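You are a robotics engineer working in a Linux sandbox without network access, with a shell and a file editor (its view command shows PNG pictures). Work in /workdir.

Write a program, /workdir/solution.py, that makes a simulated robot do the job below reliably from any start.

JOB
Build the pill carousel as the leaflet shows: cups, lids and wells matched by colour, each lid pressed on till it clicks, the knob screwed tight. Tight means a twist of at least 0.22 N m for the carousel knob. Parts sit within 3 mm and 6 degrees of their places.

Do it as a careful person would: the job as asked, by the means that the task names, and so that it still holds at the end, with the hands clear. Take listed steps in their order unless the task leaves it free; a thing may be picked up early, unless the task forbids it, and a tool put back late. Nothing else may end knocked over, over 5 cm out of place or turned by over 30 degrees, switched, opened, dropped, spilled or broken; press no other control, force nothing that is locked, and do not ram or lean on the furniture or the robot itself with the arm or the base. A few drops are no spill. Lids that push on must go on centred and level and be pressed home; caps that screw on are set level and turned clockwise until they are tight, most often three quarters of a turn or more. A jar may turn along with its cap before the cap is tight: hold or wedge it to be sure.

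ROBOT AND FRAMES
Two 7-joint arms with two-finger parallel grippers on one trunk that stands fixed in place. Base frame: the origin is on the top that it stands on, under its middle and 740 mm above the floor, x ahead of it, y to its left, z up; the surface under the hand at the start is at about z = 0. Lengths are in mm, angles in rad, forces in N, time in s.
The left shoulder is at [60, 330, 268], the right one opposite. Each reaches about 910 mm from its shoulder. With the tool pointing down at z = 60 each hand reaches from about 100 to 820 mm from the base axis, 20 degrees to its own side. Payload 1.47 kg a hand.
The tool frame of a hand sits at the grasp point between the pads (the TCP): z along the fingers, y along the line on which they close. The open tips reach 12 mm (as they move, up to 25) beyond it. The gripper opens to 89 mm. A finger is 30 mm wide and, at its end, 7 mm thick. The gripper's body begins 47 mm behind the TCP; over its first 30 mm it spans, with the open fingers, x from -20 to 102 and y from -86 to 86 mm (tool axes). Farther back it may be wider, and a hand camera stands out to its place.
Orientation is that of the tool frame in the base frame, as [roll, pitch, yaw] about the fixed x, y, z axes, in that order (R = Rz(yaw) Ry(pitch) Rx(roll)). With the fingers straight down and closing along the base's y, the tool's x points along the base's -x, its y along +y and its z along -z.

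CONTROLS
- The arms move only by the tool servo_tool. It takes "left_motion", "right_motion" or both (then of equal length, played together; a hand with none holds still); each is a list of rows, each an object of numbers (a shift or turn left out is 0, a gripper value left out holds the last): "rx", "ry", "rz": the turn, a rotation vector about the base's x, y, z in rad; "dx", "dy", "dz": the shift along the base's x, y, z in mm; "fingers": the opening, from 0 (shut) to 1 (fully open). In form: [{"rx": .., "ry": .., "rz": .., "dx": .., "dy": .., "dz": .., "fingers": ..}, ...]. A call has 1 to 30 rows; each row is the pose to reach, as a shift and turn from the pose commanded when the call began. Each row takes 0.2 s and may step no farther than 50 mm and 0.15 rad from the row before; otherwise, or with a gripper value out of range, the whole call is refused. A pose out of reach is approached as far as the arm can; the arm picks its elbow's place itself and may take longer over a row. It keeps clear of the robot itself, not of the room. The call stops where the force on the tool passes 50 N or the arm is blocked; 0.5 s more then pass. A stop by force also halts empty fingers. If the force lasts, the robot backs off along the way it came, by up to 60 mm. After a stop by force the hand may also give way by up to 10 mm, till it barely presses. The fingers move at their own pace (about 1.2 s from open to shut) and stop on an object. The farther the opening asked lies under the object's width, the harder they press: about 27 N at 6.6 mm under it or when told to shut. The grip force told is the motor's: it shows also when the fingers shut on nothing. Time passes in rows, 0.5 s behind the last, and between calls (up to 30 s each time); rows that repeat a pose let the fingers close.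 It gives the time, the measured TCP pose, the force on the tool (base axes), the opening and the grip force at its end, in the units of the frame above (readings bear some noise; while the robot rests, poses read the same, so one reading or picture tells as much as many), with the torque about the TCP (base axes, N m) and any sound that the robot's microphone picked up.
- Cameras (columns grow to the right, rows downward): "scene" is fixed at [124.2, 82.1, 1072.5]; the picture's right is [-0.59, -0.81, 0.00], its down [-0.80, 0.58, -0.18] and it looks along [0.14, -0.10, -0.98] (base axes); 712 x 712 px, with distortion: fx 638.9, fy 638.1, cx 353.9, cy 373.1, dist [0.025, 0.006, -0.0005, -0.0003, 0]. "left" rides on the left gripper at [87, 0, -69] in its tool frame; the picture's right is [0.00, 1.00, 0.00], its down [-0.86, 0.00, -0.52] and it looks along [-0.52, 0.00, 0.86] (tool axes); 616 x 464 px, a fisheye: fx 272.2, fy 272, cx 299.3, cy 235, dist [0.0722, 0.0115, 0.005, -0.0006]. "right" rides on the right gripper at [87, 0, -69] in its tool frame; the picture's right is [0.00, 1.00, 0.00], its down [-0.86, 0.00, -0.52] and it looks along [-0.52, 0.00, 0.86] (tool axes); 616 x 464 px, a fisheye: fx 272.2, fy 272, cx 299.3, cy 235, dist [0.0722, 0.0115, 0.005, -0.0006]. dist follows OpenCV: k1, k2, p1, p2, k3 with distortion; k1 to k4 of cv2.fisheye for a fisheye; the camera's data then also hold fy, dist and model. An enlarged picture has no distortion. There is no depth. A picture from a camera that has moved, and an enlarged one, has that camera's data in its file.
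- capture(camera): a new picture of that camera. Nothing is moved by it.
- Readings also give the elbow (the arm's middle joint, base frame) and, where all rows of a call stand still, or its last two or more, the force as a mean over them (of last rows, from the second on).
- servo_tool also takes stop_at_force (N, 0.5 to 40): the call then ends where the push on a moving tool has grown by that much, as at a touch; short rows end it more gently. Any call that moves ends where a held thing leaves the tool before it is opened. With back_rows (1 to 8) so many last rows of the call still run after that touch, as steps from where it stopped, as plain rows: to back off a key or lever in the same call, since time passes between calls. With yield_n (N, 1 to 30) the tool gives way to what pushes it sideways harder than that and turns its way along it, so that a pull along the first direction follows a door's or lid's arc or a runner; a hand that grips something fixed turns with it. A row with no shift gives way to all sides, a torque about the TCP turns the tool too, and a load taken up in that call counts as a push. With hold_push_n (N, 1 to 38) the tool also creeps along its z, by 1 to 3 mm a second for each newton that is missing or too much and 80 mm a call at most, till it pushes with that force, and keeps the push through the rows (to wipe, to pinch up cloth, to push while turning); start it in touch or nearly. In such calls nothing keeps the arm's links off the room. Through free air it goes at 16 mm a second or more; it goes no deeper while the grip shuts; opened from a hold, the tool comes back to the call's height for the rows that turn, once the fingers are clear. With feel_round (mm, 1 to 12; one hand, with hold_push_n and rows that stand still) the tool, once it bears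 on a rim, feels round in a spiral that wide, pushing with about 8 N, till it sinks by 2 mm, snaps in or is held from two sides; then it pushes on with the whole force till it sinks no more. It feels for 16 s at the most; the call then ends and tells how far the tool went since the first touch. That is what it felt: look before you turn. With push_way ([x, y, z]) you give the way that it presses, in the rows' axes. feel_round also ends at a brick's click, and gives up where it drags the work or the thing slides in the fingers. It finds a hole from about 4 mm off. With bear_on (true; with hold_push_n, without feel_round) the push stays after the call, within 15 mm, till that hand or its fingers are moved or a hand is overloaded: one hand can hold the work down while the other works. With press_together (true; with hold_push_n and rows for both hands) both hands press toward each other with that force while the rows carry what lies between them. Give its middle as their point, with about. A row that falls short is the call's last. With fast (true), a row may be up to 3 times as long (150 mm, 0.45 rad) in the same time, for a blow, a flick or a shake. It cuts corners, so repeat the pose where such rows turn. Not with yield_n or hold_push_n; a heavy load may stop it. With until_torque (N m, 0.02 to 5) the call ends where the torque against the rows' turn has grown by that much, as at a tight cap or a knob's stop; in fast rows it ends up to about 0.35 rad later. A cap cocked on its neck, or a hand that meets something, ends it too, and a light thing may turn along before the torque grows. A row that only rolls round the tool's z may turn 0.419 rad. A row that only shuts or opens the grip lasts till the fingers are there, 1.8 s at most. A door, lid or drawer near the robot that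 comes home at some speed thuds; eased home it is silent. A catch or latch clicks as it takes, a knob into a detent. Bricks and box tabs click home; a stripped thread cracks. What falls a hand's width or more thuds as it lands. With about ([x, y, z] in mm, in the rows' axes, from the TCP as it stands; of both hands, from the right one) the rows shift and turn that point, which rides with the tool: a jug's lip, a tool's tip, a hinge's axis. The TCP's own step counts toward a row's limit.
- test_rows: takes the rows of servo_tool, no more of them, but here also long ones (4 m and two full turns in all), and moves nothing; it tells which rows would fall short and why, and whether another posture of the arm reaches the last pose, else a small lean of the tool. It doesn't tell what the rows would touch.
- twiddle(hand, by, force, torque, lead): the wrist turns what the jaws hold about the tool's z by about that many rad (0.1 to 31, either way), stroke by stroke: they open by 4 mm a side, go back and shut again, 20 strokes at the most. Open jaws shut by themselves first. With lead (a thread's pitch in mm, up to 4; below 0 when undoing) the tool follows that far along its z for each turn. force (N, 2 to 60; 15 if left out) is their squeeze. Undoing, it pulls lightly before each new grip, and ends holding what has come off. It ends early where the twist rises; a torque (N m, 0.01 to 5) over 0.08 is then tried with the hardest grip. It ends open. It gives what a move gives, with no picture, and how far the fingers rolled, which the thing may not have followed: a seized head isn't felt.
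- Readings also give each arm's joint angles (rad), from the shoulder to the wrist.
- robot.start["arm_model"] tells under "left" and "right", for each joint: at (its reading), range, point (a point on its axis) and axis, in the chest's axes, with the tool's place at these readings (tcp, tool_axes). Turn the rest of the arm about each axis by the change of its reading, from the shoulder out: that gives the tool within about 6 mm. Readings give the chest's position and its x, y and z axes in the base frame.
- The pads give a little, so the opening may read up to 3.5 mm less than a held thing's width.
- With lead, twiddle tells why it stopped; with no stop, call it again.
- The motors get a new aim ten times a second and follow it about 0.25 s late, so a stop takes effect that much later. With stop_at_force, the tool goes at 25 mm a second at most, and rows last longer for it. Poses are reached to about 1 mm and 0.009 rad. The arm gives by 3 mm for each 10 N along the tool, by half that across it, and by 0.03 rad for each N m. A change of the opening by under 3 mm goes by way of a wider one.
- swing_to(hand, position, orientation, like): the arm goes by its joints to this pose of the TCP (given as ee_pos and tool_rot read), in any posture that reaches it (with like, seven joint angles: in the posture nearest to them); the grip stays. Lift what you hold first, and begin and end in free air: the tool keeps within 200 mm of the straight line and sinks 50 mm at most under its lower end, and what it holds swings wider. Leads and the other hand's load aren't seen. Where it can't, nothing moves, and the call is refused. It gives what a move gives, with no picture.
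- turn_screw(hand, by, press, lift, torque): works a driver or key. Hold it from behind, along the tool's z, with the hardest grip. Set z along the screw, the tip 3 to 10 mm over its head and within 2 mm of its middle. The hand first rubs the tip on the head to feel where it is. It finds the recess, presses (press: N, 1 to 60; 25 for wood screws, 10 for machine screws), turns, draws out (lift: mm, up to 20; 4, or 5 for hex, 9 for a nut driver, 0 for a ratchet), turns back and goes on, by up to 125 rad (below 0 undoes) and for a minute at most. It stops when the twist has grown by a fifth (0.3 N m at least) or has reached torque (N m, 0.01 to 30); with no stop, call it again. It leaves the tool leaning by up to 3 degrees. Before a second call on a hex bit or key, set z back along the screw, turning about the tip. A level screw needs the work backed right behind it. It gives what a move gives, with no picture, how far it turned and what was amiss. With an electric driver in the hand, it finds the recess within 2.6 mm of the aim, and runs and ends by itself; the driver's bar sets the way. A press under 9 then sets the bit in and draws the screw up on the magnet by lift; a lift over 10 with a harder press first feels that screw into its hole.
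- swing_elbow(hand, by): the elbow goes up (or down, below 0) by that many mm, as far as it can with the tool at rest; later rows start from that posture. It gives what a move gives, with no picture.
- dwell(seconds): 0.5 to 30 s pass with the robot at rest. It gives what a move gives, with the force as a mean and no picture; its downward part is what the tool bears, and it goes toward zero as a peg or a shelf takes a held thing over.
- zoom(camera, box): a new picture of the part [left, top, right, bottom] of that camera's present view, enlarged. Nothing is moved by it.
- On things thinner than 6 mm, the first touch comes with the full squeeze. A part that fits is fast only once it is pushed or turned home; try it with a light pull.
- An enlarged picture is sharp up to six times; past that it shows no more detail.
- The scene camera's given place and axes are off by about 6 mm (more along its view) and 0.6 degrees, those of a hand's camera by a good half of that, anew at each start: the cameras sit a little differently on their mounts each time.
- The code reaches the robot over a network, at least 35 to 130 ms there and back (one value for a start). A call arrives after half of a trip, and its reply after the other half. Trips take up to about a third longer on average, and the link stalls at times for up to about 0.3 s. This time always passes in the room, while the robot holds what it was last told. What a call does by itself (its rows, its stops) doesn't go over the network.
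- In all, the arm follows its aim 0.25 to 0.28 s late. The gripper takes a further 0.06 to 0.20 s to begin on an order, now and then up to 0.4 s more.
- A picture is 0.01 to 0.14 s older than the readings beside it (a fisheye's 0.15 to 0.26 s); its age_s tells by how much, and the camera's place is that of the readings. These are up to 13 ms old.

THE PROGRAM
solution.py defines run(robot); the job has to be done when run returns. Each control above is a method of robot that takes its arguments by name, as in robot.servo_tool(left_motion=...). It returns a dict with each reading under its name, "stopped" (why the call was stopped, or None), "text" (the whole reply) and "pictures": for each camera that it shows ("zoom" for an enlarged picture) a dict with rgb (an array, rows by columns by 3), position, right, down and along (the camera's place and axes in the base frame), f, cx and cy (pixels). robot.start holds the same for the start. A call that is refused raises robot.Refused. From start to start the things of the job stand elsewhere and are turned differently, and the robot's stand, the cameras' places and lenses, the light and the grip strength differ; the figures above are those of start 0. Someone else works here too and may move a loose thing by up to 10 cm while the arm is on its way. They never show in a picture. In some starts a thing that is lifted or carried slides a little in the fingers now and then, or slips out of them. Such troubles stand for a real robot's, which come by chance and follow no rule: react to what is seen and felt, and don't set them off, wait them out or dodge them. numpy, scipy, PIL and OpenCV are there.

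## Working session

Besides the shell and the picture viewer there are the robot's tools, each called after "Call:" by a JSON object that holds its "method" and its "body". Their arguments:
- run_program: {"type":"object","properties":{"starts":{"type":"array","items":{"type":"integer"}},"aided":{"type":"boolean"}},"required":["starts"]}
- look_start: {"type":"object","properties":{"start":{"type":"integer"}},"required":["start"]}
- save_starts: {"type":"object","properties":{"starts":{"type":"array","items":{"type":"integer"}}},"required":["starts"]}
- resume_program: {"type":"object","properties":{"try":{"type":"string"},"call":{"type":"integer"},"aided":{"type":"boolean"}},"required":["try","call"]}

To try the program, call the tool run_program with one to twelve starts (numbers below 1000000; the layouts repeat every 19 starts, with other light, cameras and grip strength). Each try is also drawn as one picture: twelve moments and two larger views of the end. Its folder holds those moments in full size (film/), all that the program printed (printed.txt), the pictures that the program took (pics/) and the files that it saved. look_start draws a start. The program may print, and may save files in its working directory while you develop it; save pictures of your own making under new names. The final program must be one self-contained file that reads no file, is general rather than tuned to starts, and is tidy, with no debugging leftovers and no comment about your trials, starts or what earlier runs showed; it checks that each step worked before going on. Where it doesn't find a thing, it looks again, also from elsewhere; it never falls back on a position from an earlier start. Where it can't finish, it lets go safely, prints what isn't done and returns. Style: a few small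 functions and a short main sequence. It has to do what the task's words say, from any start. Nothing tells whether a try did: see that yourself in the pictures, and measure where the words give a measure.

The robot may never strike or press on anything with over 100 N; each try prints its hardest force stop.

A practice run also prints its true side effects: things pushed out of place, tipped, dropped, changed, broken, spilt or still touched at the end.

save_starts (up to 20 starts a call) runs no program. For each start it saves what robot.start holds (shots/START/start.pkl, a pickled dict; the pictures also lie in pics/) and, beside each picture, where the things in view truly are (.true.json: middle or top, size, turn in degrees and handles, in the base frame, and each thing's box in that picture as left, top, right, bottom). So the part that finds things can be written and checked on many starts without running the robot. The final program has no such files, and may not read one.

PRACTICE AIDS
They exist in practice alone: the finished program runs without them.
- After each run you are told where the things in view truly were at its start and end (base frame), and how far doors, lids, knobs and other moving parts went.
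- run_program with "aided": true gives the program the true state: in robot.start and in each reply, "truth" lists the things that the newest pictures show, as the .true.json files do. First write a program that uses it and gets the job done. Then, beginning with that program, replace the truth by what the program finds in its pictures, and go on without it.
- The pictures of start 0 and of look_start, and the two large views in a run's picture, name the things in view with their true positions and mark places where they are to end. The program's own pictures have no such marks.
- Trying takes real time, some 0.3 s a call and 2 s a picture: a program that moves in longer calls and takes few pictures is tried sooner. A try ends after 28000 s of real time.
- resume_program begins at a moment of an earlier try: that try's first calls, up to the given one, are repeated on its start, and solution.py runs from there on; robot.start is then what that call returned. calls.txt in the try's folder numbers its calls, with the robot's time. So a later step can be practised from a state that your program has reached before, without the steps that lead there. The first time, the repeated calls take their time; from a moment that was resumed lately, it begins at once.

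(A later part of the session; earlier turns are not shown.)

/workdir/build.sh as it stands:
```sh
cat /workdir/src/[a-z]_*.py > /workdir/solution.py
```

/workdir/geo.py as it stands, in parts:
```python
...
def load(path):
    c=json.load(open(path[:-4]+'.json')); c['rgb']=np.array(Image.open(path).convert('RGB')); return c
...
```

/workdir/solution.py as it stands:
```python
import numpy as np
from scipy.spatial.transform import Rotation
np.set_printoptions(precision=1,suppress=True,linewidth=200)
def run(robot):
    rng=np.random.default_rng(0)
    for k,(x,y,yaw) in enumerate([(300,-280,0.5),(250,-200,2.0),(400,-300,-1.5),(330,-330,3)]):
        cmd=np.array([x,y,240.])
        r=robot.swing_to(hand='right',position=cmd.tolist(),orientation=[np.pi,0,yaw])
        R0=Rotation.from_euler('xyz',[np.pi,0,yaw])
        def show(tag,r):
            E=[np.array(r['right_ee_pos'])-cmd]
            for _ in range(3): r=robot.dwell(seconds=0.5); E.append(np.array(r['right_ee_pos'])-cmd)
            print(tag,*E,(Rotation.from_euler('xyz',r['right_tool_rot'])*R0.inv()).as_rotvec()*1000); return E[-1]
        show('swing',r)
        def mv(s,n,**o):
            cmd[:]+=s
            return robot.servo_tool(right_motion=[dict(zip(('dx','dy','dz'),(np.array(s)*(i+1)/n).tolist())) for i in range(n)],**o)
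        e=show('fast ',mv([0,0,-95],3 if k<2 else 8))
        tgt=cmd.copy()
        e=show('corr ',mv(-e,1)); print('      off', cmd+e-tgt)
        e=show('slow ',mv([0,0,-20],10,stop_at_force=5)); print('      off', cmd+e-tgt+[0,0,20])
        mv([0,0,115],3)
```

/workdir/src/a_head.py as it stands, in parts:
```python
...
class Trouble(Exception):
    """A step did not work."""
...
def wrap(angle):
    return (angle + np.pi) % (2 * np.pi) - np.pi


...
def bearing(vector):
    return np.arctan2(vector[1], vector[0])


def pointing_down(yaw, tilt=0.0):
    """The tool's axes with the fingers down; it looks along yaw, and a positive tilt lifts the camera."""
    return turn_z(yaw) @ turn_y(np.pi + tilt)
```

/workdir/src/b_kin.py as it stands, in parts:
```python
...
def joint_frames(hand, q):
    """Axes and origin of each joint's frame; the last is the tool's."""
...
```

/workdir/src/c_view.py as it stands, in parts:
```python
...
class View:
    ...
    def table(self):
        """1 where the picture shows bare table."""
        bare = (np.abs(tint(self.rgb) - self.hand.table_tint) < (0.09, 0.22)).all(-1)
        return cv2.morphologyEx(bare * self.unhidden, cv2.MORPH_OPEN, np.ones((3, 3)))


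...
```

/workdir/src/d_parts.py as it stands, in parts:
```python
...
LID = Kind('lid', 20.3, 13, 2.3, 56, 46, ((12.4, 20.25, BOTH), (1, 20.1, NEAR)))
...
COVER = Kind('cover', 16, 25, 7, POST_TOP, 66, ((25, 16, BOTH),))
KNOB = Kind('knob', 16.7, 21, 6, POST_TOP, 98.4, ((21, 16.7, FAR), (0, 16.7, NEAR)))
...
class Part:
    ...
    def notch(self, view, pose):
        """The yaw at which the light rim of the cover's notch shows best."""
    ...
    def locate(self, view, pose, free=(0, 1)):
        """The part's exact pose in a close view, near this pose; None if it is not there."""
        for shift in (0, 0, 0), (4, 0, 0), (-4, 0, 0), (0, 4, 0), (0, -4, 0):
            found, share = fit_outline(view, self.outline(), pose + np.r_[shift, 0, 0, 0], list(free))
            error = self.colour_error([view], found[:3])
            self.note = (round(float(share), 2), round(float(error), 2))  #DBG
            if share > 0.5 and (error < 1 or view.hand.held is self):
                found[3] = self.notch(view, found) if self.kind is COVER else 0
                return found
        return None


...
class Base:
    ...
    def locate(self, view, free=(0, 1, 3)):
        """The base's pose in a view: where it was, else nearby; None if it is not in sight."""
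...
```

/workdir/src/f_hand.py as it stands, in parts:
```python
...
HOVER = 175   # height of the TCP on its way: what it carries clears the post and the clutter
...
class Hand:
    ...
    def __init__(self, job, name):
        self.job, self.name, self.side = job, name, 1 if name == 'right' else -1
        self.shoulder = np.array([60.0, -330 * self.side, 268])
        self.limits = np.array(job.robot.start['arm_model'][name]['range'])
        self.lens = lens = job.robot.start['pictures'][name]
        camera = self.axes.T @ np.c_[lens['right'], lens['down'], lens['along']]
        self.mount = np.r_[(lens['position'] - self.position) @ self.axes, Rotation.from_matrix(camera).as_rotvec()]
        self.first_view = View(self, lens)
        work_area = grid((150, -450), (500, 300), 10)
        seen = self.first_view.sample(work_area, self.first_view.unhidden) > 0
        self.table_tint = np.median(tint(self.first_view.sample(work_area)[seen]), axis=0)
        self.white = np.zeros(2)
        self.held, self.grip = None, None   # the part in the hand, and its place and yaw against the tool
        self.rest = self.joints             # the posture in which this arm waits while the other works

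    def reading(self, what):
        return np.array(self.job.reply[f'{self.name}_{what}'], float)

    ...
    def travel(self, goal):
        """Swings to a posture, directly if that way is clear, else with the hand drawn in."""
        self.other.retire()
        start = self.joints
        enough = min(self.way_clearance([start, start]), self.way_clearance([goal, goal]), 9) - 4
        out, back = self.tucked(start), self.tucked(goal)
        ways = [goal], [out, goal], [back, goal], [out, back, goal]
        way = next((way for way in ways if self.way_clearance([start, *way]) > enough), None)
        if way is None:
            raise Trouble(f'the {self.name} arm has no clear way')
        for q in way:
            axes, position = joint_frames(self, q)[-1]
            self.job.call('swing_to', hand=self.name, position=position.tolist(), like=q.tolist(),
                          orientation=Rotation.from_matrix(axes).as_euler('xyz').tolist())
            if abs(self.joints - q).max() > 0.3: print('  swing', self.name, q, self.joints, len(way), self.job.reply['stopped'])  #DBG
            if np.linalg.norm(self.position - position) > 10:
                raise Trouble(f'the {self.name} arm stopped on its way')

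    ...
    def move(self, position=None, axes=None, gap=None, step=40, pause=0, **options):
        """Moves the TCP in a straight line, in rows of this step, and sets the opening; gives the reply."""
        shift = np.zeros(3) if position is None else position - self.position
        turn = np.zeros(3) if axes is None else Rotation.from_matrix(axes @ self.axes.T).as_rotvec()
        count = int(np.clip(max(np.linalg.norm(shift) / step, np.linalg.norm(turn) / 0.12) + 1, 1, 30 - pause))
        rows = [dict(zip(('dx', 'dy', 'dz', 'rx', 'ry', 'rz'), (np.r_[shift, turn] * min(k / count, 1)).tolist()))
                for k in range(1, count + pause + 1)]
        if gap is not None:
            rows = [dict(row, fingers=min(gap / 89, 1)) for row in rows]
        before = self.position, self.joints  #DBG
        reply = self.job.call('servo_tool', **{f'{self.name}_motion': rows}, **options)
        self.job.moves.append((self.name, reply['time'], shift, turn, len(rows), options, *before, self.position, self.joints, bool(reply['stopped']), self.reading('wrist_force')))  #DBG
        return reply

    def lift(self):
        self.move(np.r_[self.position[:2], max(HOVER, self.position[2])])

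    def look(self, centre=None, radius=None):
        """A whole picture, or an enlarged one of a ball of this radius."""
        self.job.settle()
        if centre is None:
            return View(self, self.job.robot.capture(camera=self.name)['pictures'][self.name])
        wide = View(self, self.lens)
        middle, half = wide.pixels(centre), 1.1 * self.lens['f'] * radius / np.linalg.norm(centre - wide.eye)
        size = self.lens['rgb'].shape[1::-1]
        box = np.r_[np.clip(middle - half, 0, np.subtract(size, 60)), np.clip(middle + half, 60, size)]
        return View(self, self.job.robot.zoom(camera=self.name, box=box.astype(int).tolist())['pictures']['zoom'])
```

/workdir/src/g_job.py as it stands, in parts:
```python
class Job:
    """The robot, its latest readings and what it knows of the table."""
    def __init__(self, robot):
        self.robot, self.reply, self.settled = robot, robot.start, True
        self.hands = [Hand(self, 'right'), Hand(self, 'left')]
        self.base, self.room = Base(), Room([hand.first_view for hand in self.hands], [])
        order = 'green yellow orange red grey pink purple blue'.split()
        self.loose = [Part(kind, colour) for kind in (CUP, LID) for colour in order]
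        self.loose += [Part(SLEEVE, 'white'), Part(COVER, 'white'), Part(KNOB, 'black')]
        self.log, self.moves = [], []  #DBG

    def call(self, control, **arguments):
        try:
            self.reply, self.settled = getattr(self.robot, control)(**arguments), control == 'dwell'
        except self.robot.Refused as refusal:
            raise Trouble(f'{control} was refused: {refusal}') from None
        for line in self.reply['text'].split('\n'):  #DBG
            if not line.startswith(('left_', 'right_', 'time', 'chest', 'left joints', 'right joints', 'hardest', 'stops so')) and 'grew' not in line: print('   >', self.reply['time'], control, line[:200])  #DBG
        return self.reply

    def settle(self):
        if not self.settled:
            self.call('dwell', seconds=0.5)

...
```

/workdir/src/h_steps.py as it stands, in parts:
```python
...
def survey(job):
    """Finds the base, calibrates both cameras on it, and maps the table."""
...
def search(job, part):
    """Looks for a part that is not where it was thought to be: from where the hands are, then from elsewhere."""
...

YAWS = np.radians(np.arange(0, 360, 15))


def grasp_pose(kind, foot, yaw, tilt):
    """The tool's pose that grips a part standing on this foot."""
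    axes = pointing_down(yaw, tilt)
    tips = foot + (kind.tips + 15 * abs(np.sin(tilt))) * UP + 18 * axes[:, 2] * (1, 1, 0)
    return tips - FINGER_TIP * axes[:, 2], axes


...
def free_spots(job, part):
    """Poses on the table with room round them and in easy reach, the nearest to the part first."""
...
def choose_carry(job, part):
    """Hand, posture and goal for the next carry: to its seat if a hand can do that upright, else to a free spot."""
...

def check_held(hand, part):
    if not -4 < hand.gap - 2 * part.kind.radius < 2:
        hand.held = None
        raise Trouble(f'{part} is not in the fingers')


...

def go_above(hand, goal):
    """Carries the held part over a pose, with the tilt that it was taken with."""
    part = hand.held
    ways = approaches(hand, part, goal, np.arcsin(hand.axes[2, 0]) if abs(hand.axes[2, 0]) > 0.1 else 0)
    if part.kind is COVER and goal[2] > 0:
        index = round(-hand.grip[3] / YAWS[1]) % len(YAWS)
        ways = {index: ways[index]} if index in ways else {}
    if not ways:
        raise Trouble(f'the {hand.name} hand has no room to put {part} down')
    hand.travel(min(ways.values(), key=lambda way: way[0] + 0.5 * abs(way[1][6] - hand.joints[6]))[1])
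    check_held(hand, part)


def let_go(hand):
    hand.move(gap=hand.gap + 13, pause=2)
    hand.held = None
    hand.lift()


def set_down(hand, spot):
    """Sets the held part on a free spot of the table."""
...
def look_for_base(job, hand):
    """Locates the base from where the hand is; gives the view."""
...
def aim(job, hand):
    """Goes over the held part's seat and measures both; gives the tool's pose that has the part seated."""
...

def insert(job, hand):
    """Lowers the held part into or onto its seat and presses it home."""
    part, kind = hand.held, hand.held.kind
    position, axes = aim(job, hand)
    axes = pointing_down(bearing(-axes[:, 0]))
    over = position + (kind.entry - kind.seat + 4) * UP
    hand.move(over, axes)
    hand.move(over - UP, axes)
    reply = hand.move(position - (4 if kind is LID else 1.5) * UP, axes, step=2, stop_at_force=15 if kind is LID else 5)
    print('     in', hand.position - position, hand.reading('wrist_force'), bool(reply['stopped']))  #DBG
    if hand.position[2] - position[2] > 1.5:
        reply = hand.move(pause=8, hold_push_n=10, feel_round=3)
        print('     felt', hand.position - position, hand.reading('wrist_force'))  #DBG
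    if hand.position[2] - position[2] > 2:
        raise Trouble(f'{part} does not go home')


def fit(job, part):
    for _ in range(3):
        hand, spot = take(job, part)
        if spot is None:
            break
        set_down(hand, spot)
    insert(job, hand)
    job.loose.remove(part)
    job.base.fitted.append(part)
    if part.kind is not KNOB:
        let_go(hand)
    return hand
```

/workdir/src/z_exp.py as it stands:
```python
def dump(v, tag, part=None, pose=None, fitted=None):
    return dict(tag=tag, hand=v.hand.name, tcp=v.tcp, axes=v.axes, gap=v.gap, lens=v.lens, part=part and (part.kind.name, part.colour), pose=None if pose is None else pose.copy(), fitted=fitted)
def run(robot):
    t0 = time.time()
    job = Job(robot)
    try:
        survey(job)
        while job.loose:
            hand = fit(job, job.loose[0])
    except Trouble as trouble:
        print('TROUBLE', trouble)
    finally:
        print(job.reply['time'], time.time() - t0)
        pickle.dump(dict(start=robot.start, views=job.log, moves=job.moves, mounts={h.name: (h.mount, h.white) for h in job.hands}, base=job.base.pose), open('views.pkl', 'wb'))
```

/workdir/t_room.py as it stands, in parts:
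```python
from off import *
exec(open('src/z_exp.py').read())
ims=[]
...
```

```bash
cd /workdir; cat > ed.py <<'E'
def sub(f,a,b,n=1):
    f='/workdir/src/'+f
    s=open(f).read(); assert s.count(a)>=1,(f,a); open(f,'w').write(s.replace(a,b) if n==0 else s.replace(a,b,n))
def between(f,a,b,new):
    f='/workdir/src/'+f
    s=open(f).read(); i=s.index(a); j=len(s) if b is None else s.index(b,i+1); open(f,'w').write(s[:i]+new+s[j:])
E
python - <<'E'
from ed import *
f='h_steps.py'
between(f,'def check_held(hand, part):','def go_above(hand, goal):','''def check_held(hand):
    part = hand.held
    if not -4 < hand.gap - 2 * part.kind.radius < 2:
        hand.held = None
        raise Trouble(f'{part} is not in the fingers')


def sight(hand, part, radius):
    """Measures a part's pose anew from close by."""
    view = hand.look(part.pose[:3] + part.kind.height * UP / 2, radius)
    hand.job.log.append(dump(view, 'take', part, part.pose))  #DBG
    part.pose = part.locate(view, part.pose)
    if part.pose is None:
        raise Trouble(f'{part} is not where it was')
    return view


def take(job, part):
    """Picks a part up; gives the hand, and the free spot to set it on if it cannot go to its seat at once."""
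    if part.pose is None:
        search(job, part)
    hand, above, spot = choose_carry(job, part)
    hand.travel(above)
    if part.kind is COVER:
        view = sight(hand, part, 105)
        part.pose[3] = part.notch(view, part.pose)
        hand, above, spot = choose_carry(job, part)
        hand.travel(above)
    axes = joint_frames(hand, above)[-1][0]
    yaw, tilt = bearing(-axes[:, 0]), np.arcsin(axes[2, 0])
    position, _ = grasp_pose(part.kind, part.pose[:3], yaw, tilt)
    hand.move(position + (OVER_PARTS - part.kind.tips) * UP, gap=2 * part.kind.radius + 14, step=20, pause=2)
    sight(hand, part, 40)
    position, _ = grasp_pose(part.kind, part.pose[:3], yaw, tilt)
    for over in part.kind.height - part.kind.tips + 4, 0:
        if hand.move(position + over * UP, step=4, stop_at_force=5)['stopped']:
            raise Trouble(f'the fingers met something on the way down to {part}')
    hand.move(gap=0)
    across = hand.axes[:, 1] * ((part.pose[:3] - hand.position) @ hand.axes[:, 1])
    hand.held, hand.grip = part, np.r_[(part.pose[:3] - across - hand.position) @ hand.axes, part.pose[3] - hand.yaw]
    print(f'{job.reply["time"]:.0f} take', part, hand.name, part.pose[:4], part.note, 'tilt %.2f' % tilt, 'gap', hand.gap, 'grip', hand.grip[:3], 'across %.1f' % np.linalg.norm(across), spot)  #DBG
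    part.pose = None
    check_held(hand)
    hand.lift()
    check_held(hand)
    return hand, spot


''')
sub(f,"check_held(hand, part)","check_held(hand)",0)
between(f,'def insert(job, hand):',None,'''def insert(job, hand):
    """Lowers the held part into or onto its seat and presses it home."""
    part, kind = hand.held, hand.held.kind
    position, axes = aim(job, hand)
    hand.move(position + (kind.entry - kind.seat + 15) * UP, pointing_down(bearing(-axes[:, 0])), step=20)
    for _ in range(3):
        reply = hand.move(position - (5 if kind is LID else 2) * UP, step=2, stop_at_force=15 if kind is LID else 5)
        print('     in', hand.position - position, hand.reading('wrist_force'), bool(reply['stopped']))  #DBG
        if hand.position[2] - position[2] < 1.5:
            return
        reply = hand.move(pause=8, hold_push_n=10, feel_round=3)
        print('     felt', hand.position - position, hand.reading('wrist_force'))  #DBG
        position[:2] = hand.position[:2]
    raise Trouble(f'{part} does not go home')


def check_seated(job, hand, part):
    """Looks whether the part that was let go sits in its place."""
    view = look_for_base(job, hand)
    seat = job.base.seat(part)
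    pose = part.locate(view, seat, free=(0, 1, 2))
    print('     seated', None if pose is None else (pose - seat)[:3], part.note, 'notch %.1f' % np.degrees(wrap(part.notch(view, seat) - seat[3])) if part.kind is COVER else '')  #DBG


def empty_hands(job):
    """Raises the hands; what one still holds is set down on the table."""
    for hand in job.hands:
        if hand.held:
            hand.lift()
            set_down(hand, free_spots(job, hand.held)[0])
        elif hand.position[2] < HOVER - 5:
            let_go(hand)


def fit(job, part):
    """Brings a part to its seat, beginning anew when something goes wrong."""
    for _ in range(7):
        try:
            hand, spot = take(job, part)
            if spot is not None:
                set_down(hand, spot)
                continue
            insert(job, hand)
            job.base.fitted.append(part)
            if part.kind is KNOB: return  #DBG
            let_go(hand)
            check_seated(job, hand, part)
            return
        except Trouble as trouble:
            print('AGAIN', trouble)  #DBG
            empty_hands(job)
    raise Trouble(f'{part} could not be fitted')


''')
sub(f,"YAWS = np.radians(np.arange(0, 360, 15))","YAWS = np.radians(np.arange(0, 360, 15))\nOVER_PARTS = 60   # finger tips at this height clear every loose part")
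sub('d_parts.py',"""                found[3] = self.notch(view, found) if self.kind is COVER else 0
""","")
sub('g_job.py',"    def call(self, control, **arguments):\n","    def call(self, control, **arguments):\n        self.calls += 1  #DBG\n")
sub('g_job.py',"self.log, self.moves = [], []  #DBG","self.log, self.moves, self.calls = [], [], 0  #DBG")
f='f_hand.py'
sub(f,"        self.job.settle()\n","        self.job.settle()\n        self.job.calls += 1  #DBG\n")
sub(f,"        self.rest = self.joints             # the posture in which this arm waits while the other works\n","        self.rest = self.joints             # the posture in which this arm waits while the other works\n        self.commanded = self.position, self.axes\n")
sub(f,"            if abs(self.joints - q).max() > 0.3","            self.commanded = position, axes\n            if abs(self.joints - q).max() > 0.3")
sub(f,"""        shift = np.zeros(3) if position is None else position - self.position
        turn = np.zeros(3) if axes is None else Rotation.from_matrix(axes @ self.axes.T).as_rotvec()
""","""        goal = [old if new is None else new.copy() for old, new in zip(self.commanded, (position, axes))]
        shift, turn = goal[0] - self.commanded[0], Rotation.from_matrix(goal[1] @ self.commanded[1].T).as_rotvec()
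""")
sub(f,"        before = self.position, self.joints  #DBG","        before = self.commanded[0], self.joints  #DBG")
sub(f,"        return reply\n","        self.commanded = (self.position, self.axes) if reply['stopped'] or 'hold_push_n' in options else goal\n        return reply\n")
sub(f,"self.move(np.r_[self.position[:2], max(HOVER, self.position[2])])","self.move(np.r_[self.commanded[0][:2], max(HOVER, self.position[2])], step=20)")
open('src/z_exp.py','w').write('''def dump(v, tag, part=None, pose=None, fitted=None):
    return dict(tag=tag, hand=v.hand.name, tcp=v.tcp, axes=v.axes, gap=v.gap, lens=v.lens, part=part and (part.kind.name, part.colour), pose=None if pose is None else pose.copy(), fitted=fitted)


def save_state(job, name):
    index = {id(p): k for k, p in enumerate(job.parts)}
    print('-- call', job.calls, 'state', name)
    pickle.dump(dict(calls=job.calls, reply={k: v for k, v in job.reply.items() if k != 'pictures'}, base=job.base.pose, fitted=[index[id(p)] for p in job.base.fitted], poses=[p.pose for p in job.parts],
                     room=(job.room.back, job.room.right, job.room.clutter),
                     hands=[(h.mount, h.white, h.rest, h.grip, h.commanded, h.held and index[id(h.held)]) for h in job.hands]), open(f'state_{name}.pkl', 'wb'))


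def load_state(robot, folder, name):
    class Proxy:
        start = pickle.load(open(f'/workdir/runs/{folder}/views.pkl', 'rb'))['start']
        def __getattr__(self, what): return getattr(robot, what)
    job, S = Job(Proxy()), pickle.load(open(f'/workdir/runs/{folder}/state_{name}.pkl', 'rb'))
    job.parts = list(job.loose)
    job.reply, job.calls, job.base.pose, job.base.fitted, job.settled = S['reply'], S['calls'], S['base'], [job.parts[k] for k in S['fitted']], False
    for p, pose in zip(job.parts, S['poses']): p.pose = pose
    job.loose = [p for p in job.parts if p not in job.base.fitted]
    job.room.back, job.room.right, job.room.clutter = S['room']
    job.room.things = [job.base, *job.parts]
    for h, (h.mount, h.white, h.rest, h.grip, h.commanded, held) in zip(job.hands, S['hands']): h.held = None if held is None else job.parts[held]
    return job


RESUME = None


def run(robot):
    t0 = time.time()
    job = load_state(robot, *RESUME) if RESUME else Job(robot)
    try:
        if not RESUME:
            job.parts = list(job.loose)
            survey(job)
        while job.loose:
            save_state(job, len(job.base.fitted))
            fit(job, job.loose[0])
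            job.loose.pop(0)
        save_state(job, 19)
    except Trouble as trouble:
        print('TROUBLE', trouble)
    finally:
        print(' ' * 3000, job.reply['time'], time.time() - t0)
        pickle.dump(dict(start=job.robot.start, views=job.log, moves=job.moves, mounts={h.name: (h.mount, h.white) for h in job.hands}, base=job.base.pose), open('views.pkl', 'wb'))
''')
E
sh build.sh; python -m pyflakes solution.py 2>&1 | head; python -c "import ast;ast.parse(open('solution.py').read());print('ok')"; nproc
```

```text
python3.13: No module named pyflakes
ok
2
```

Call:
{"method": "run_program", "body": {"starts": [3,4,11,12]}}

```text
start 3: the program ran to its end; ended at 766 s after 438 calls; force stops 0; side effects: pc knob is still touched; picture: runs/018_start3/film.png
truly, at the start (base frame, mm): carousel base middle [360.0, -63.0, 50.0], turned -88.0 degrees; red pill cup middle [238.0, 236.0, 21.0], turned -1.0 degrees; orange pill cup middle [441.0, 118.0, 21.0], turned -146.0 degrees; yellow pill cup middle [352.0, 91.0, 21.0], turned 137.0 degrees; green pill cup middle [453.0, 267.0, 21.0], turned -168.0 degrees; blue pill cup middle [331.0, 152.0, 21.0], turned -70.0 degrees; purple pill cup middle [173.0, -28.0, 21.0], turned -82.0 degrees; pink pill cup middle [413.0, 189.0, 21.0], turned 17.0 degrees; grey pill cup middle [240.0, 112.0, 21.0], turned -171.0 degrees; spacer sleeve middle [99.0, 45.0, 26.0], turned 3.0 degrees; carousel cover middle [643.0, 156.0, 13.0], turned 44.0 degrees; red cup lid middle [312.0, -210.0, 7.0], turned -86.0 degrees; orange cup lid middle [377.0, -388.0, 7.0], turned -79.0 degrees; yellow cup lid middle [516.0, -240.0, 7.0], turned -93.0 degrees; green cup lid middle [187.0, -171.0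, 7.0], turned 54.0 degrees; blue cup lid middle [118.0, -439.0, 7.0], turned -44.0 degrees
truly, at the end (base frame, mm): carousel base middle [361.0, -65.0, 50.0], turned -88.0 degrees; red pill cup middle [293.0, -68.0, 35.0], turned 31.0 degrees; orange pill cup middle [310.0, -19.0, 35.0], turned -96.0 degrees; yellow pill cup middle [358.0, 3.0, 35.0], turned 157.0 degrees; green pill cup middle [407.0, -15.0, 35.0], turned 134.0 degrees; blue pill cup middle [429.0, -62.0, 35.0], turned -114.0 degrees; purple pill cup middle [410.0, -111.0, 35.0], turned 10.0 degrees; pink pill cup middle [364.0, -133.0, 35.0], turned 5.0 degrees; grey pill cup middle [315.0, -115.0, 35.0], turned 161.0 degrees; spacer sleeve middle [361.0, -65.0, 40.0], turned -24.0 degrees; carousel cover middle [361.0, -66.0, 79.0], turned 160.0 degrees; red cup lid middle [293.0, -68.0, 53.0], turned -39.0 degrees; orange cup lid middle [310.0, -19.0, 53.0], turned -29.0 degrees; yellow cup lid middle [358.0, 3.0, 53.0], turned -75.0 degrees; green cup lid middle [407.0, -15.0, 53.0], turned 26.0 degrees; blue cup lid middle [429.0, -62.0, 53.0], turned 92.0 degrees
                                                                                                                                                                                                                                                                                                                                                                                                                                                                                                                                                                                                                                                                                                                                                                                                                                                                                                                                                                                                                                                                                                                                                                                                                                                                                 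                                                                                                                                                                                                                                                                                                                                                                                                                                                                                                                                                                                                                                                                                                                                                                                                                                                                                                                                                                                                                                                                                                                                                                                                                                                                                           766.1 639.6060020923615

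start 4: the program ran to its end; ended at 770 s after 455 calls; force stops 0; side effects: pc knob is still touched; picture: runs/018_start4/film.png
truly, at the start (base frame, mm): carousel base middle [381.0, 36.0, 50.0], turned -91.0 degrees; red pill cup middle [147.0, 409.0, 21.0], turned 29.0 degrees; orange pill cup middle [462.0, 232.0, 21.0], turned 86.0 degrees; yellow pill cup middle [291.0, 194.0, 21.0], turned -107.0 degrees; green pill cup middle [403.0, 336.0, 21.0], turned -36.0 degrees; blue pill cup middle [387.0, 265.0, 21.0], turned -96.0 degrees; purple pill cup middle [226.0, 152.0, 21.0], turned -121.0 degrees; pink pill cup middle [305.0, 387.0, 21.0], turned -21.0 degrees; grey pill cup middle [185.0, 302.0, 21.0], turned -153.0 degrees; spacer sleeve middle [470.0, 421.0, 26.0], turned 118.0 degrees; carousel cover middle [641.0, 288.0, 13.0], turned 46.0 degrees; red cup lid middle [356.0, -127.0, 7.0], turned -122.0 degrees; orange cup lid middle [334.0, -319.0, 7.0], turned 117.0 degrees; yellow cup lid middle [450.0, -197.0, 7.0], turned -103.0 degrees; green cup lid middle [162.0, -49.0, 7.0], turned -167.0 degrees; blue cup lid middle [189.0, -351.0, 7.0], turned 149.0 degrees
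truly, at the end (base frame, mm): carousel base middle [381.0, 36.0, 50.0], turned -91.0 degrees; red pill cup middle [313.0, 37.0, 35.0], turned -137.0 degrees; orange pill cup middle [333.0, 85.0, 35.0], turned 115.0 degrees; yellow pill cup middle [382.0, 104.0, 35.0], turned -108.0 degrees; green pill cup middle [429.0, 83.0, 35.0], turned -58.0 degrees; blue pill cup middle [449.0, 35.0, 35.0], turned -157.0 degrees; purple pill cup middle [428.0, -13.0, 35.0], turned -62.0 degrees; pink pill cup middle [380.0, -32.0, 35.0], turned -67.0 degrees; grey pill cup middle [332.0, -11.0, 35.0], turned -148.0 degrees; spacer sleeve middle [380.0, 36.0, 40.0], turned 163.0 degrees; carousel cover middle [381.0, 36.0, 79.0], turned 158.0 degrees; red cup lid middle [313.0, 37.0, 53.0], turned -79.0 degrees; orange cup lid middle [333.0, 85.0, 53.0], turned 146.0 degrees; yellow cup lid middle [382.0, 104.0, 53.0], turned -74.0 degrees; green cup lid middle [429.0, 83.0, 53.0], turned -123.0 degrees; blue cup lid middle [449.0, 35.0, 53.0], turned -105.0 degrees
                                                                                                                                                                                                                                                                                                                                                                                                                                                                                                                                                                                                                                                                                                                                                                                                                                                                                                                                                                                                                                                                                                                                                                                                                                                                                                                                                                            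                                                                                                                                                                                                                                                                                                                                                                                                                                                                                                                                                                                                                                                                                                                                                                                                                                                                                                                                                                                                                                                                                                                                                                                                769.6 647.1616141796112

start 11: the program ran to its end; ended at 714 s after 418 calls; force stops 0; side effects: pc knob is still touched; picture: runs/018_start11/film.png
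truly, at the start (base frame, mm): carousel base middle [351.0, 34.0, 50.0], turned -92.0 degrees; red pill cup middle [237.0, 373.0, 21.0], turned 60.0 degrees; orange pill cup middle [330.0, 321.0, 21.0], turned -114.0 degrees; yellow pill cup middle [202.0, 117.0, 21.0], turned -60.0 degrees; green pill cup middle [384.0, 228.0, 21.0], turned -127.0 degrees; blue pill cup middle [410.0, 290.0, 21.0], turned 76.0 degrees; purple pill cup middle [191.0, 235.0, 21.0], turned 37.0 degrees; pink pill cup middle [393.0, 366.0, 21.0], turned 87.0 degrees; grey pill cup middle [285.0, 197.0, 21.0], turned 134.0 degrees; spacer sleeve middle [519.0, 60.0, 26.0], turned 109.0 degrees; carousel cover middle [560.0, 301.0, 13.0], turned -100.0 degrees; red cup lid middle [352.0, -127.0, 7.0], turned 114.0 degrees; orange cup lid middle [336.0, -306.0, 7.0], turned -99.0 degrees; yellow cup lid middle [519.0, -173.0, 7.0], turned 89.0 degrees; green cup lid middle [192.0, -19.0, 7.0], turned -117.0 degrees; blue cup lid middle [256.0, -268.0, 7.0], turned -124.0 degrees
truly, at the end (base frame, mm): carousel base middle [351.0, 34.0, 50.0], turned -92.0 degrees; red pill cup middle [283.0, 37.0, 35.0], turned -76.0 degrees; orange pill cup middle [305.0, 84.0, 35.0], turned -100.0 degrees; yellow pill cup middle [354.0, 102.0, 35.0], turned -33.0 degrees; green pill cup middle [400.0, 80.0, 35.0], turned -160.0 degrees; blue pill cup middle [419.0, 31.0, 35.0], turned -2.0 degrees; purple pill cup middle [397.0, -15.0, 35.0], turned 81.0 degrees; pink pill cup middle [348.0, -33.0, 35.0], turned 55.0 degrees; grey pill cup middle [301.0, -12.0, 35.0], turned 87.0 degrees; spacer sleeve middle [351.0, 34.0, 40.0], turned 121.0 degrees; carousel cover middle [350.0, 35.0, 79.0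], turned 154.0 degrees; red cup lid middle [283.0, 37.0, 53.0], turned 157.0 degrees; orange cup lid middle [305.0, 84.0, 53.0], turned -71.0 degrees; yellow cup lid middle [354.0, 102.0, 53.0], turned 132.0 degrees; green cup lid middle [400.0, 80.0, 53.0], turned -75.0 degrees; blue cup lid middle [419.0, 31.0, 53.0], turned -142.0 degrees
                                                                                                                                                                                                                                                                                                                                                                                                                                                                                                                                                                                                                                                                                                                                                                                                                                                                                                                                                                                                                                                                                                                                                                                                                                                                                                                                                                                                                                                                                                                                                                                                                                                                                                                                                                                                                                                                                                                                                                                                                                                                                                                                       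                                                                                                                                                                                                                                                                                                                                                                                                                                     713.5 574.1038217544556

start 12: the program ran to its end; ended at 725 s after 432 calls; force stops 0; side effects: pc knob is still touched; picture: runs/018_start12/film.png
truly, at the start (base frame, mm): carousel base middle [317.0, -178.0, 50.0], turned -92.0 degrees; red pill cup middle [401.0, 108.0, 21.0], turned -163.0 degrees; orange pill cup middle [465.0, 0.0, 21.0], turned 1.0 degrees; yellow pill cup middle [391.0, 42.0, 21.0], turned 11.0 degrees; green pill cup middle [506.0, 133.0, 21.0], turned 102.0 degrees; blue pill cup middle [326.0, 161.0, 21.0], turned 99.0 degrees; purple pill cup middle [205.0, -19.0, 21.0], turned 95.0 degrees; pink pill cup middle [503.0, 196.0, 21.0], turned -93.0 degrees; grey pill cup middle [282.0, 89.0, 21.0], turned -153.0 degrees; spacer sleeve middle [229.0, 167.0, 26.0], turned -172.0 degrees; carousel cover middle [653.0, 74.0, 13.0], turned -103.0 degrees; red cup lid middle [392.0, -330.0, 7.0], turned -81.0 degrees; orange cup lid middle [390.0, -557.0, 7.0], turned -9.0 degrees; yellow cup lid middle [517.0, -425.0, 7.0], turned -89.0 degrees; green cup lid middle [253.0, -331.0, 7.0], turned -101.0 degrees; blue cup lid middle [184.0, -415.0, 7.0], turned -51.0 degrees
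truly, at the end (base frame, mm): carousel base middle [317.0, -178.0, 50.0], turned -92.0 degrees; red pill cup middle [249.0, -174.0, 35.0], turned 103.0 degrees; orange pill cup middle [271.0, -127.0, 35.0], turned 56.0 degrees; yellow pill cup middle [319.0, -109.0, 35.0], turned 23.0 degrees; green pill cup middle [367.0, -131.0, 35.0], turned 70.0 degrees; blue pill cup middle [385.0, -180.0, 35.0], turned 52.0 degrees; purple pill cup middle [363.0, -227.0, 35.0], turned 167.0 degrees; pink pill cup middle [314.0, -245.0, 35.0], turned -96.0 degrees; grey pill cup middle [267.0, -224.0, 35.0], turned 177.0 degrees; spacer sleeve middle [317.0, -178.0, 40.0], turned 170.0 degrees; carousel cover middle [317.0, -177.0, 79.0], turned 156.0 degrees; red cup lid middle [249.0, -174.0, 53.0], turned -8.0 degrees; orange cup lid middle [271.0, -127.0, 53.0], turned 47.0 degrees; yellow cup lid middle [319.0, -109.0, 53.0], turned 44.0 degrees; green cup lid middle [367.0, -131.0, 53.0], turned -133.0 degrees; blue cup lid middle [385.0, -180.0, 53.0], turned 67.0 degrees
                                                                                                                                                                                                                                                                                                                                                                                                                                                                                                                                                                                                                                                                                                                                                                                                                                                                                                                                                                                                                                                                                                                                                                                                                                                                                                                                                              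                                                                                                                                                                                                                                                                                                                                                                                                                                                                                                                                                                                                                                                                                                                                                                                                                                                                                                                                                                                                                                                                                                                                                                                                              725.2 608.8165147304535
```

```bash
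cd /workdir; sed -i "s/print(' ' \* 3000, job.reply/print('\\\\n' * 3000, job.reply/" src/z_exp.py; grep -v "stopped in row\|^-- call" runs/018_start4/printed.txt | cut -c1-150 | sed 's/  */ /g' | head -120; for s in 3 11 12; do echo == $s; grep -v "stopped in row\|^-- call" runs/018_start$s/printed.txt | sed 's/  */ /g'| grep -i "again\|felt\|search\|swing\|notch\|None (" | cut -c1-150; grep "state 1[89]" runs/018_start$s/printed.txt; done; grep "state 1[89]" runs/018_start4/printed.txt
```

```text
 mount right [ 0.93 0.82 0.17 -0.13 -2.8 1.56] [380.76 36.15 0. 3.12 0. 0. ] [0.82 0.88 0.82 0.89]
 mount left [ 2.67 -1. 2.73 -0.54 -1.85 1.9 ] [380.64 36.09 0. 3.12 0. 0. ] [0.92 0.89 0.86 0.9 ]
 found grc:0.45 yec:0.56 orc:0.57 rec:0.22 grc:0.52 pic:0.66 puc:0.65 blc:0.67 grl:0.82 yel:0.75 orl:0.66 rel:0.85 grl:0.80 pil:0.84 pul:0.85 bll:0.7
97 take the green cup left [403.09 335.76 0. 0. ] (0.9, 0.53) tilt -0.00 gap 33.6 grip [ 0.29 0. 45.5 ] across 0.4 None
 base [380.66 36.22 3.12] (0.73, 0.38) held (0.97, 9.0) [ 0.82 0.12 -0.46 0. 0. ]
 in [-0.41 -0.69 0. ] [0.6 0. 1.8] True
 seated [-0.64 -0.29 -0.79] (0.75, 0.49) 
124 take the yellow cup left [291.52 193.5 0. 0. ] (0.9, 0.27) tilt -0.00 gap 33.2 grip [-0.58 -0. 45.9 ] across 0.5 None
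 base [380.44 36.26 3.12] (0.84, 0.16) held (0.89, 1.79) [ 0.54 0.18 -0.65 0. 0. ]
 in [0.65 0.05 0. ] [ 0.4 -1.9 0.7] True
 seated [-0.37 0.83 -1.24] (0.73, 0.15) 
151 take the orange cup left [461.79 231.33 0. 0. ] (0.96, 0.39) tilt -0.00 gap 33.1 grip [ 0.31 -0. 45.3 ] across 0.0 None
 base [380.58 36.16 3.12] (0.77, 0.16) held (0.93, 1.62) [ 0.46 0.21 -0.27 0. 0. ]
 in [-0. -0.24 -0.1 ] [ 0.6 -0.1 0.5] True
 seated [-0.25 -0.08 -0.62] (0.74, 0.35) 
186 take the red cup left [146.7 409.06 0. 0. ] (0.92, 0.21) tilt -0.45 gap 32.9 grip [19.3 0. 46.32] across 0.8 [330. 314. 0. 0. 0.
208 take the red cup left [329.27 314.54 0. -0.78] (0.94, 0.4) tilt -0.00 gap 32.7 grip [-0.35 -0. 46.2 ] across 0.0 None
 base [380.5 36.35 3.12] (0.67, 0.43) held (1.0, 1.93) [-0.02 0.07 -0.2 0. 0. ]
 in [ 0.49 0.24 -0. ] [-0.8 -0.1 0. ] True
 seated [ 0.41 0.78 -1.21] (0.71, 0.36) 
AGAIN the grey cup is not where it was
 search found the grey cup [256. 298. 0. 0. 0. 0.] 1 0.6326711090192835
259 take the grey cup right [254.95 298.81 0. 0. ] (0.88, 0.1) tilt -0.00 gap 33.1 grip [ 0.52 0. 45.4 ] across 1.4 None
AGAIN the right arm has no clear way
283 take the grey cup right [506.07 -60.88 0. -0.79] (0.85, 0.29) tilt 0.00 gap 33.2 grip [ 0.13 0. 44.4 ] across 0.5 None
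 base [380.74 36.15 3.12] (0.71, 0.12) held (0.95, 9.0) [ 0.44 0.1 -0.37 0. 0. ]
 in [0.78 0.38 0. ] [-1.3 0.2 2.8] False
 seated [ 0.68 -0.76 -1.49] (0.7, 0.21) 
312 take the pink cup left [304.51 386.59 0. 0. ] (0.94, 0.34) tilt 0.00 gap 33.5 grip [-0.72 -0. 45.2 ] across 0.6 None
 base [380.65 35.95 3.12] (0.57, 0.28) held (0.94, 1.65) [ 0.59 0.15 -0.27 0. 0. ]
 in [ 1.11 -0.6 0.2 ] [-1.6 -0.1 4. ] False
 seated [-0.25 0.19 -1.87] (0.65, 0.35) 
340 take the purple cup left [225.9 151.68 0. 0. ] (0.83, 0.21) tilt -0.00 gap 32.8 grip [-0.58 0. 45. ] across 0.4 None
 base [380.83 36.2 3.12] (0.61, 0.25) held (0.95, 9.0) [ 0.15 -0. -0.57 0. 0. ]
 in [ 0.11 0.74 -0.3 ] [ 0. -0.8 3. ] False
 seated [-0.77 0.38 -0.83] (0.77, 0.28) 
367 take the blue cup left [387.34 265.14 0. 0. ] (0.94, 0.41) tilt 0.00 gap 33.7 grip [ 0.86 0. 45.1 ] across 0.3 None
 base [380.97 36.17 3.13] (0.59, 0.39) held (0.94, 1.86) [ 0.44 0.16 -0.69 0. 0. ]
 in [ 0.46 -0.51 0. ] [-1.4 -1.1 0.4] True
 seated [ 0.17 0.17 -0.88] (0.78, 0.17) 
398 take the green lid left [161.78 -49.81 0. 0. ] (0.79, 0.18) tilt -0.00 gap 40.2 grip [ 1. -0. 27.2] across 0.6 None
 cup off [-0.71 -0.74]
 base [380.91 36.67 3.13] (0.52, 0.33) held (0.82, 1.71) [-0.11 0.1 -0.12 0. 0. ]
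 > 410.4 servo_tool heard: snap
 in [ 0.88 -0.38 -0.11] [-1.2 1.5 8.4] False
 seated [-0.13 -0.78 0.25] (0.77, 0.4) 
429 take the yellow lid left [ 450.19 -197.03 0. 0. ] (0.9, 0.36) tilt 0.00 gap 40.3 grip [ 0.22 -0. 26.6 ] across 0.1 None
 cup off [0.04 0.58]
 base [380.54 36.63 3.12] (0.59, 0.13) held (0.8, 1.72) [ 0.59 0.17 -0.27 0. 0. ]
 > 440.4 servo_tool heard: snap
 in [ 1.32 -1.48 -0.5 ] [-2.9 0.5 13.2] False
 seated [ 1.03 -0.37 0.3 ] (0.72, 0.39) 
460 take the orange lid right [ 334.46 -318.97 0. 0. ] (0.84, 0.18) tilt 0.00 gap 40.3 grip [ 0.02 0. 26.5 ] across 0.5 None
 cup off [-0.18 0.09]
 base [380.92 36.26 3.12] (0.58, 0.16) held (0.69, 1.76) [-0.27 -0. 0.43 0. 0. ]
 > 470.8 servo_tool heard: snap
 in [ 0.66 0.93 -0.2 ] [-1.6 -1.7 8.5] False
 seated [0.64 1.33 1.4 ] (0.59, 0.33) 
488 take the red lid right [ 356.87 -127.16 0. 0. ] (0.87, 0.22) tilt 0.00 gap 40.7 grip [-0.46 0. 27.3 ] across 1.6 None
 cup off [-0.06 0.67]
 base [381.1 36.29 3.12] (0.59, 0.16) held (0.76, 1.8) [-0.02 -0.11 -0.05 0. 0. ]
 > 499.9 servo_tool heard: snap
 in [ 0.69 0.37 -0.1 ] [-2.2 -1.3 9.5] False
 seated [ 0.27 0.71 -0.26] (0.72, 0.14) 
518 take the grey lid right [ 298.5 -226.85 0. 0. ] (0.7, 0.15) tilt -0.00 gap 40.1 grip [ 0.74 0. 27.4 ] across 1.3 None
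 cup off [ 0.23 -0.07]
 base [380.89 36.53 3.12] (0.6, 0.18) held (0.8, 1.85) [ 0.34 0.02 -0.12 0. 0. ]
 > 530.5 servo_tool heard: snap
 in [ 0.33 1.08 -0.4 ] [-3.4 -1.6 11.4] False
 seated [-0.3 1.14 1.7 ] (0.58, 0.05) 
548 take the pink lid right [ 439.09 -117.98 0. 0. ] (0.93, 0.18) tilt 0.00 gap 40.0 grip [ 1.07 -0. 26.4 ] across 0.2 None
 cup off [ 0.15 -0.05]
 base [381.76 35.83 3.12] (0.45, 0.26) held (0.79, 1.69) [ 0.54 -0.1 -0.14 0. 0. ]
 > 559.9 servo_tool heard: snap
 in [ 0.36 0.74 -0.41] [-1.8 -2.2 12.2] False
 seated [0.27 0.25 0.39] (0.71, 0.15) 
578 take the purple lid right [ 378.26 -210.23 0. 0. ] (0.83, 0.23) tilt -0.00 gap 40.4 grip [-1.08 0. 26.7 ] across 0.0 None
 > 580.7 servo_tool heard: thud
AGAIN the purple lid is not in the fingers
 search found the purple lid [ 386. -210. 0. 0. 0. 0.] 1 0.6903963555150993
594 take the purple lid right [ 385.09 -209.65 0. 0. ] (0.84, 0.23) tilt -0.00 gap 40.4 grip [ 0.49 0. 26.7 ] across 0.3 None
 cup off [-0.78 0.65]
 base [381.66 36.4 3.12] (0.45, 0.2) held (0.87, 1.73) [ 0.22 -0.03 -0.01 0. 0. ]
 > 606.2 servo_tool heard: snap
 in [ 0.6 0.7 -0.5] [-1.1 -1. 7.4] False
 seated [-0.21 0.76 0.38] (0.76, 0.11) 
633 take the blue lid right [ 189.26 -351.79 0. 0. ] (0.87, 0.13) tilt -0.45 gap 40.0 grip [11.8 -0. 29.51] across 0.7 [ 330. -336. 0. 
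655 take the blue lid right [ 330.16 -336.79 0. 0.26] (0.82, 0.21) tilt -0.00 gap 39.9 grip [-0.54 -0. 26.6 ] across 0.0 None
 cup off [-0.04 -0.12]
 base [381.67 37.11 3.12] (0.49, 0.21) held (0.9, 1.87) [-0.13 -0.1 0.24 0. 0. ]
 > 666.0 servo_tool heard: snap
 in [-0.01 0.26 -0.3 ] [-3.2 -2.3 7.2] False
 seated [0.19 0.09 0.3 ] (0.74, 0.27) 
685 take the white sleeve left [470.31 421.18 0. 0. ] (0.9, 0.07) tilt 0.00 gap 24.0 grip [-0.49 0. 54.6 ] across 0.4 None
 base [381.13 36.24 3.12] (0.37, 0.29) held (0.93, 1.6) [-0.78 0.17 0.49 0. 0. ]
 in [0.05 0.37 0.2 ] [-0.2 -0.8 0.7] True
 seated [-0.45 1.11 -2.39] (0.54, 0.58) 
720 take the white cover left [641.56 288.66 0. 1.2 ] (0.98, 0.04) tilt -0.00 gap 31.5 grip [-0.96 0. 30.9 ] across 0.6 None
 base [381.06 36.24 3.12] (0.35, 0.83) held (0.95, 9.0) [-1.4 -0.07 1.4 0. 0. ]
 in [ 0.07 0.12 22.9 ] [-0.2 -0.5 -1.2] True
 > 744.0 servo_tool the left tool went since the first touch: [-1.1, -0.6, -0.2]
 felt [-1.33 -0.58 -0.6 ] [-0.5 0.8 0.9]
 in [ 0.2 -0.4 -0.6] [ 0.5 -0.3 0.4] True
 seated [-1.16 -0.58 -1.47] (0.85, 0.54) notch 2.2
760 take the black knob left [ 236.51 -221.81 0. 0. ] (0.76, 0.35) tilt -0.00 gap 34.4 grip [-0.26 -0. 30.2 ] across 0.3 None
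 base [380.75 35.86 3.12] (0.39, 0.74) held (0.96, 9.0) [ 0.48 0.11 -0.39 0. 0. ]
 in [-0.28 0.09 0.1 ] [-0.1 -0.2 -0.3] True
 
== 3
 swing right [ 0.85 -0.01 -0. 2.21 -0. 0.94 -2.07] [ 0.48 -0.01 0.36 2.21 0. 0.94 -2.08] 1 None
 felt [ 0.91 -1.8 -0.2 ] [ 0.7 -1. 0.5]
 seated [-0.76 -0.27 -2.14] (0.88, 0.38) notch 0.6
-- call 410 state 18
-- call 438 state 19
== 11
 seated [ 0.65 0.58 -2.08] (0.85, 0.4) notch -1.2
-- call 404 state 18
-- call 418 state 19
== 12
 seated None (0.49, 0.81) 
 seated [ 0.23 0.78 -0.97] (0.88, 0.29) notch -0.5
-- call 404 state 18
-- call 432 state 19
-- call 441 state 18
-- call 455 state 19
```

```bash
cd /workdir; cat > mkexp.sh <<'E'
# usage: mkexp.sh folder state expfile
sh build.sh; echo "RESUME = ('$1', $2)" >> solution.py; [ -n "$3" ] && cat $3 >> solution.py; python -c "import ast;ast.parse(open('solution.py').read());print('ok')"
E
cat > e1.py <<'E'
def run(robot):
    job = load_state(robot, *RESUME)
    hand = next(h for h in job.hands if h.held)
    print(hand.name, hand.position, hand.joints, hand.gap)
    for k in range(3):
        r = job.call('twiddle', hand=hand.name, by=20, force=20, torque=0.3, lead=1.25)
        print(hand.position, hand.yaw, hand.joints[6], hand.gap, hand.reading('wrist_torque'))
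    print({k: v for k, v in r.items() if not k.startswith(('left', 'right', 'chest')) and k != 'text'})
    hand.held = None
    hand.lift()
E
sh mkexp.sh 018_start11 19 e1.py; sed -n '415,420p' runs/018_start11/calls.txt
```

```text
ok
415 708.5 s zoom
416 708.8 s zoom
417 710.6 s servo_tool
418 713.5 s servo_tool
```

Call:
{"method": "resume_program", "body": {"try": "018_start11", "call": 418}}

```text
start 11: the program ran to its end; ended at 873 s after 4 calls; force stops 0; side effects: none; picture: runs/019_start11/film.png
truly, at the start (base frame, mm): carousel base middle [351.0, 34.0, 50.0], turned -92.0 degrees; red pill cup middle [237.0, 373.0, 21.0], turned 60.0 degrees; orange pill cup middle [330.0, 321.0, 21.0], turned -114.0 degrees; yellow pill cup middle [202.0, 117.0, 21.0], turned -60.0 degrees; green pill cup middle [384.0, 228.0, 21.0], turned -127.0 degrees; blue pill cup middle [410.0, 290.0, 21.0], turned 76.0 degrees; purple pill cup middle [191.0, 235.0, 21.0], turned 37.0 degrees; pink pill cup middle [393.0, 366.0, 21.0], turned 87.0 degrees; grey pill cup middle [285.0, 197.0, 21.0], turned 134.0 degrees; spacer sleeve middle [519.0, 60.0, 26.0], turned 109.0 degrees; carousel cover middle [560.0, 301.0, 13.0], turned -100.0 degrees; red cup lid middle [352.0, -127.0, 7.0], turned 114.0 degrees; orange cup lid middle [336.0, -306.0, 7.0], turned -99.0 degrees; yellow cup lid middle [519.0, -173.0, 7.0], turned 89.0 degrees; green cup lid middle [192.0, -19.0, 7.0], turned -117.0 degrees; blue cup lid middle [256.0, -268.0, 7.0], turned -124.0 degrees
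truly, at the end (base frame, mm): carousel base middle [351.0, 34.0, 50.0], turned -92.0 degrees; red pill cup middle [283.0, 37.0, 35.0], turned -78.0 degrees; orange pill cup middle [305.0, 84.0, 35.0], turned -101.0 degrees; yellow pill cup middle [353.0, 102.0, 35.0], turned -32.0 degrees; green pill cup middle [401.0, 80.0, 35.0], turned -160.0 degrees; blue pill cup middle [419.0, 32.0, 35.0], turned -1.0 degrees; purple pill cup middle [397.0, -15.0, 35.0], turned 81.0 degrees; pink pill cup middle [349.0, -33.0, 35.0], turned 55.0 degrees; grey pill cup middle [302.0, -12.0, 35.0], turned 87.0 degrees; spacer sleeve middle [351.0, 34.0, 40.0], turned 115.0 degrees; carousel cover middle [351.0, 34.0, 78.0], turned 154.0 degrees; red cup lid middle [283.0, 37.0, 53.0], turned 156.0 degrees; orange cup lid middle [305.0, 84.0, 53.0], turned -71.0 degrees; yellow cup lid middle [353.0, 102.0, 53.0], turned 132.0 degrees; green cup lid middle [401.0, 80.0, 53.0], turned -74.0 degrees; blue cup lid middle [419.0, 32.0, 53.0], turned -141.0 degrees
left [350.9  34.  128.8] [ 0.8  -0.04 -0.01  2.39 -0.    0.79 -0.03] 32.9
   > 771.5 twiddle fingers rolled: 18.326
   > 771.5 twiddle strokes: 7
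[350.6  34.3 126.4] -0.3055926535897933 -2.651 50.3 [-0.02  0.    0.04]
   > 835.2 twiddle fingers rolled: 15.708
   > 835.2 twiddle strokes: 6
[351.1  34.5 122.8] -0.3015926535897934 -2.683 50.3 [0.02 0.   0.03]
   > 871.5 twiddle fingers rolled: 3.595
   > 871.5 twiddle strokes: 4
   > 871.5 twiddle stopped: the twist at the wrist rose to the torque asked for
[351.4  34.4 121. ] 2.9945926535897933 0.613 50.3 [0. 0. 0.]
{'stopped': 'the twist at the wrist rose to the torque asked for', 'time': 871.5, 'fingers rolled': 3.595, 'strokes': 4, 'pictures': {}}
```

```bash
cd /workdir; ls runs/019_start11 runs/019_start11/film; cat runs/019_start11/printed.txt | tail -3
```

```text
runs/019_start11:
calls.txt
film
film.png
printed.txt
solution.py

runs/019_start11/film:
00_0s.png
01_25s.png
02_65s.png
03_97s.png
04_139s.png
05_182s.png
06_255s.png
07_322s.png
08_447s.png
09_560s.png
10_772s.png
11_873s.png
   > 871.5 twiddle stopped: the twist at the wrist rose to the torque asked for
[351.4  34.4 121. ] 2.9945926535897933 0.613 50.3 [0. 0. 0.]
{'stopped': 'the twist at the wrist rose to the torque asked for', 'time': 871.5, 'fingers rolled': 3.595, 'strokes': 4, 'pictures': {}}
```

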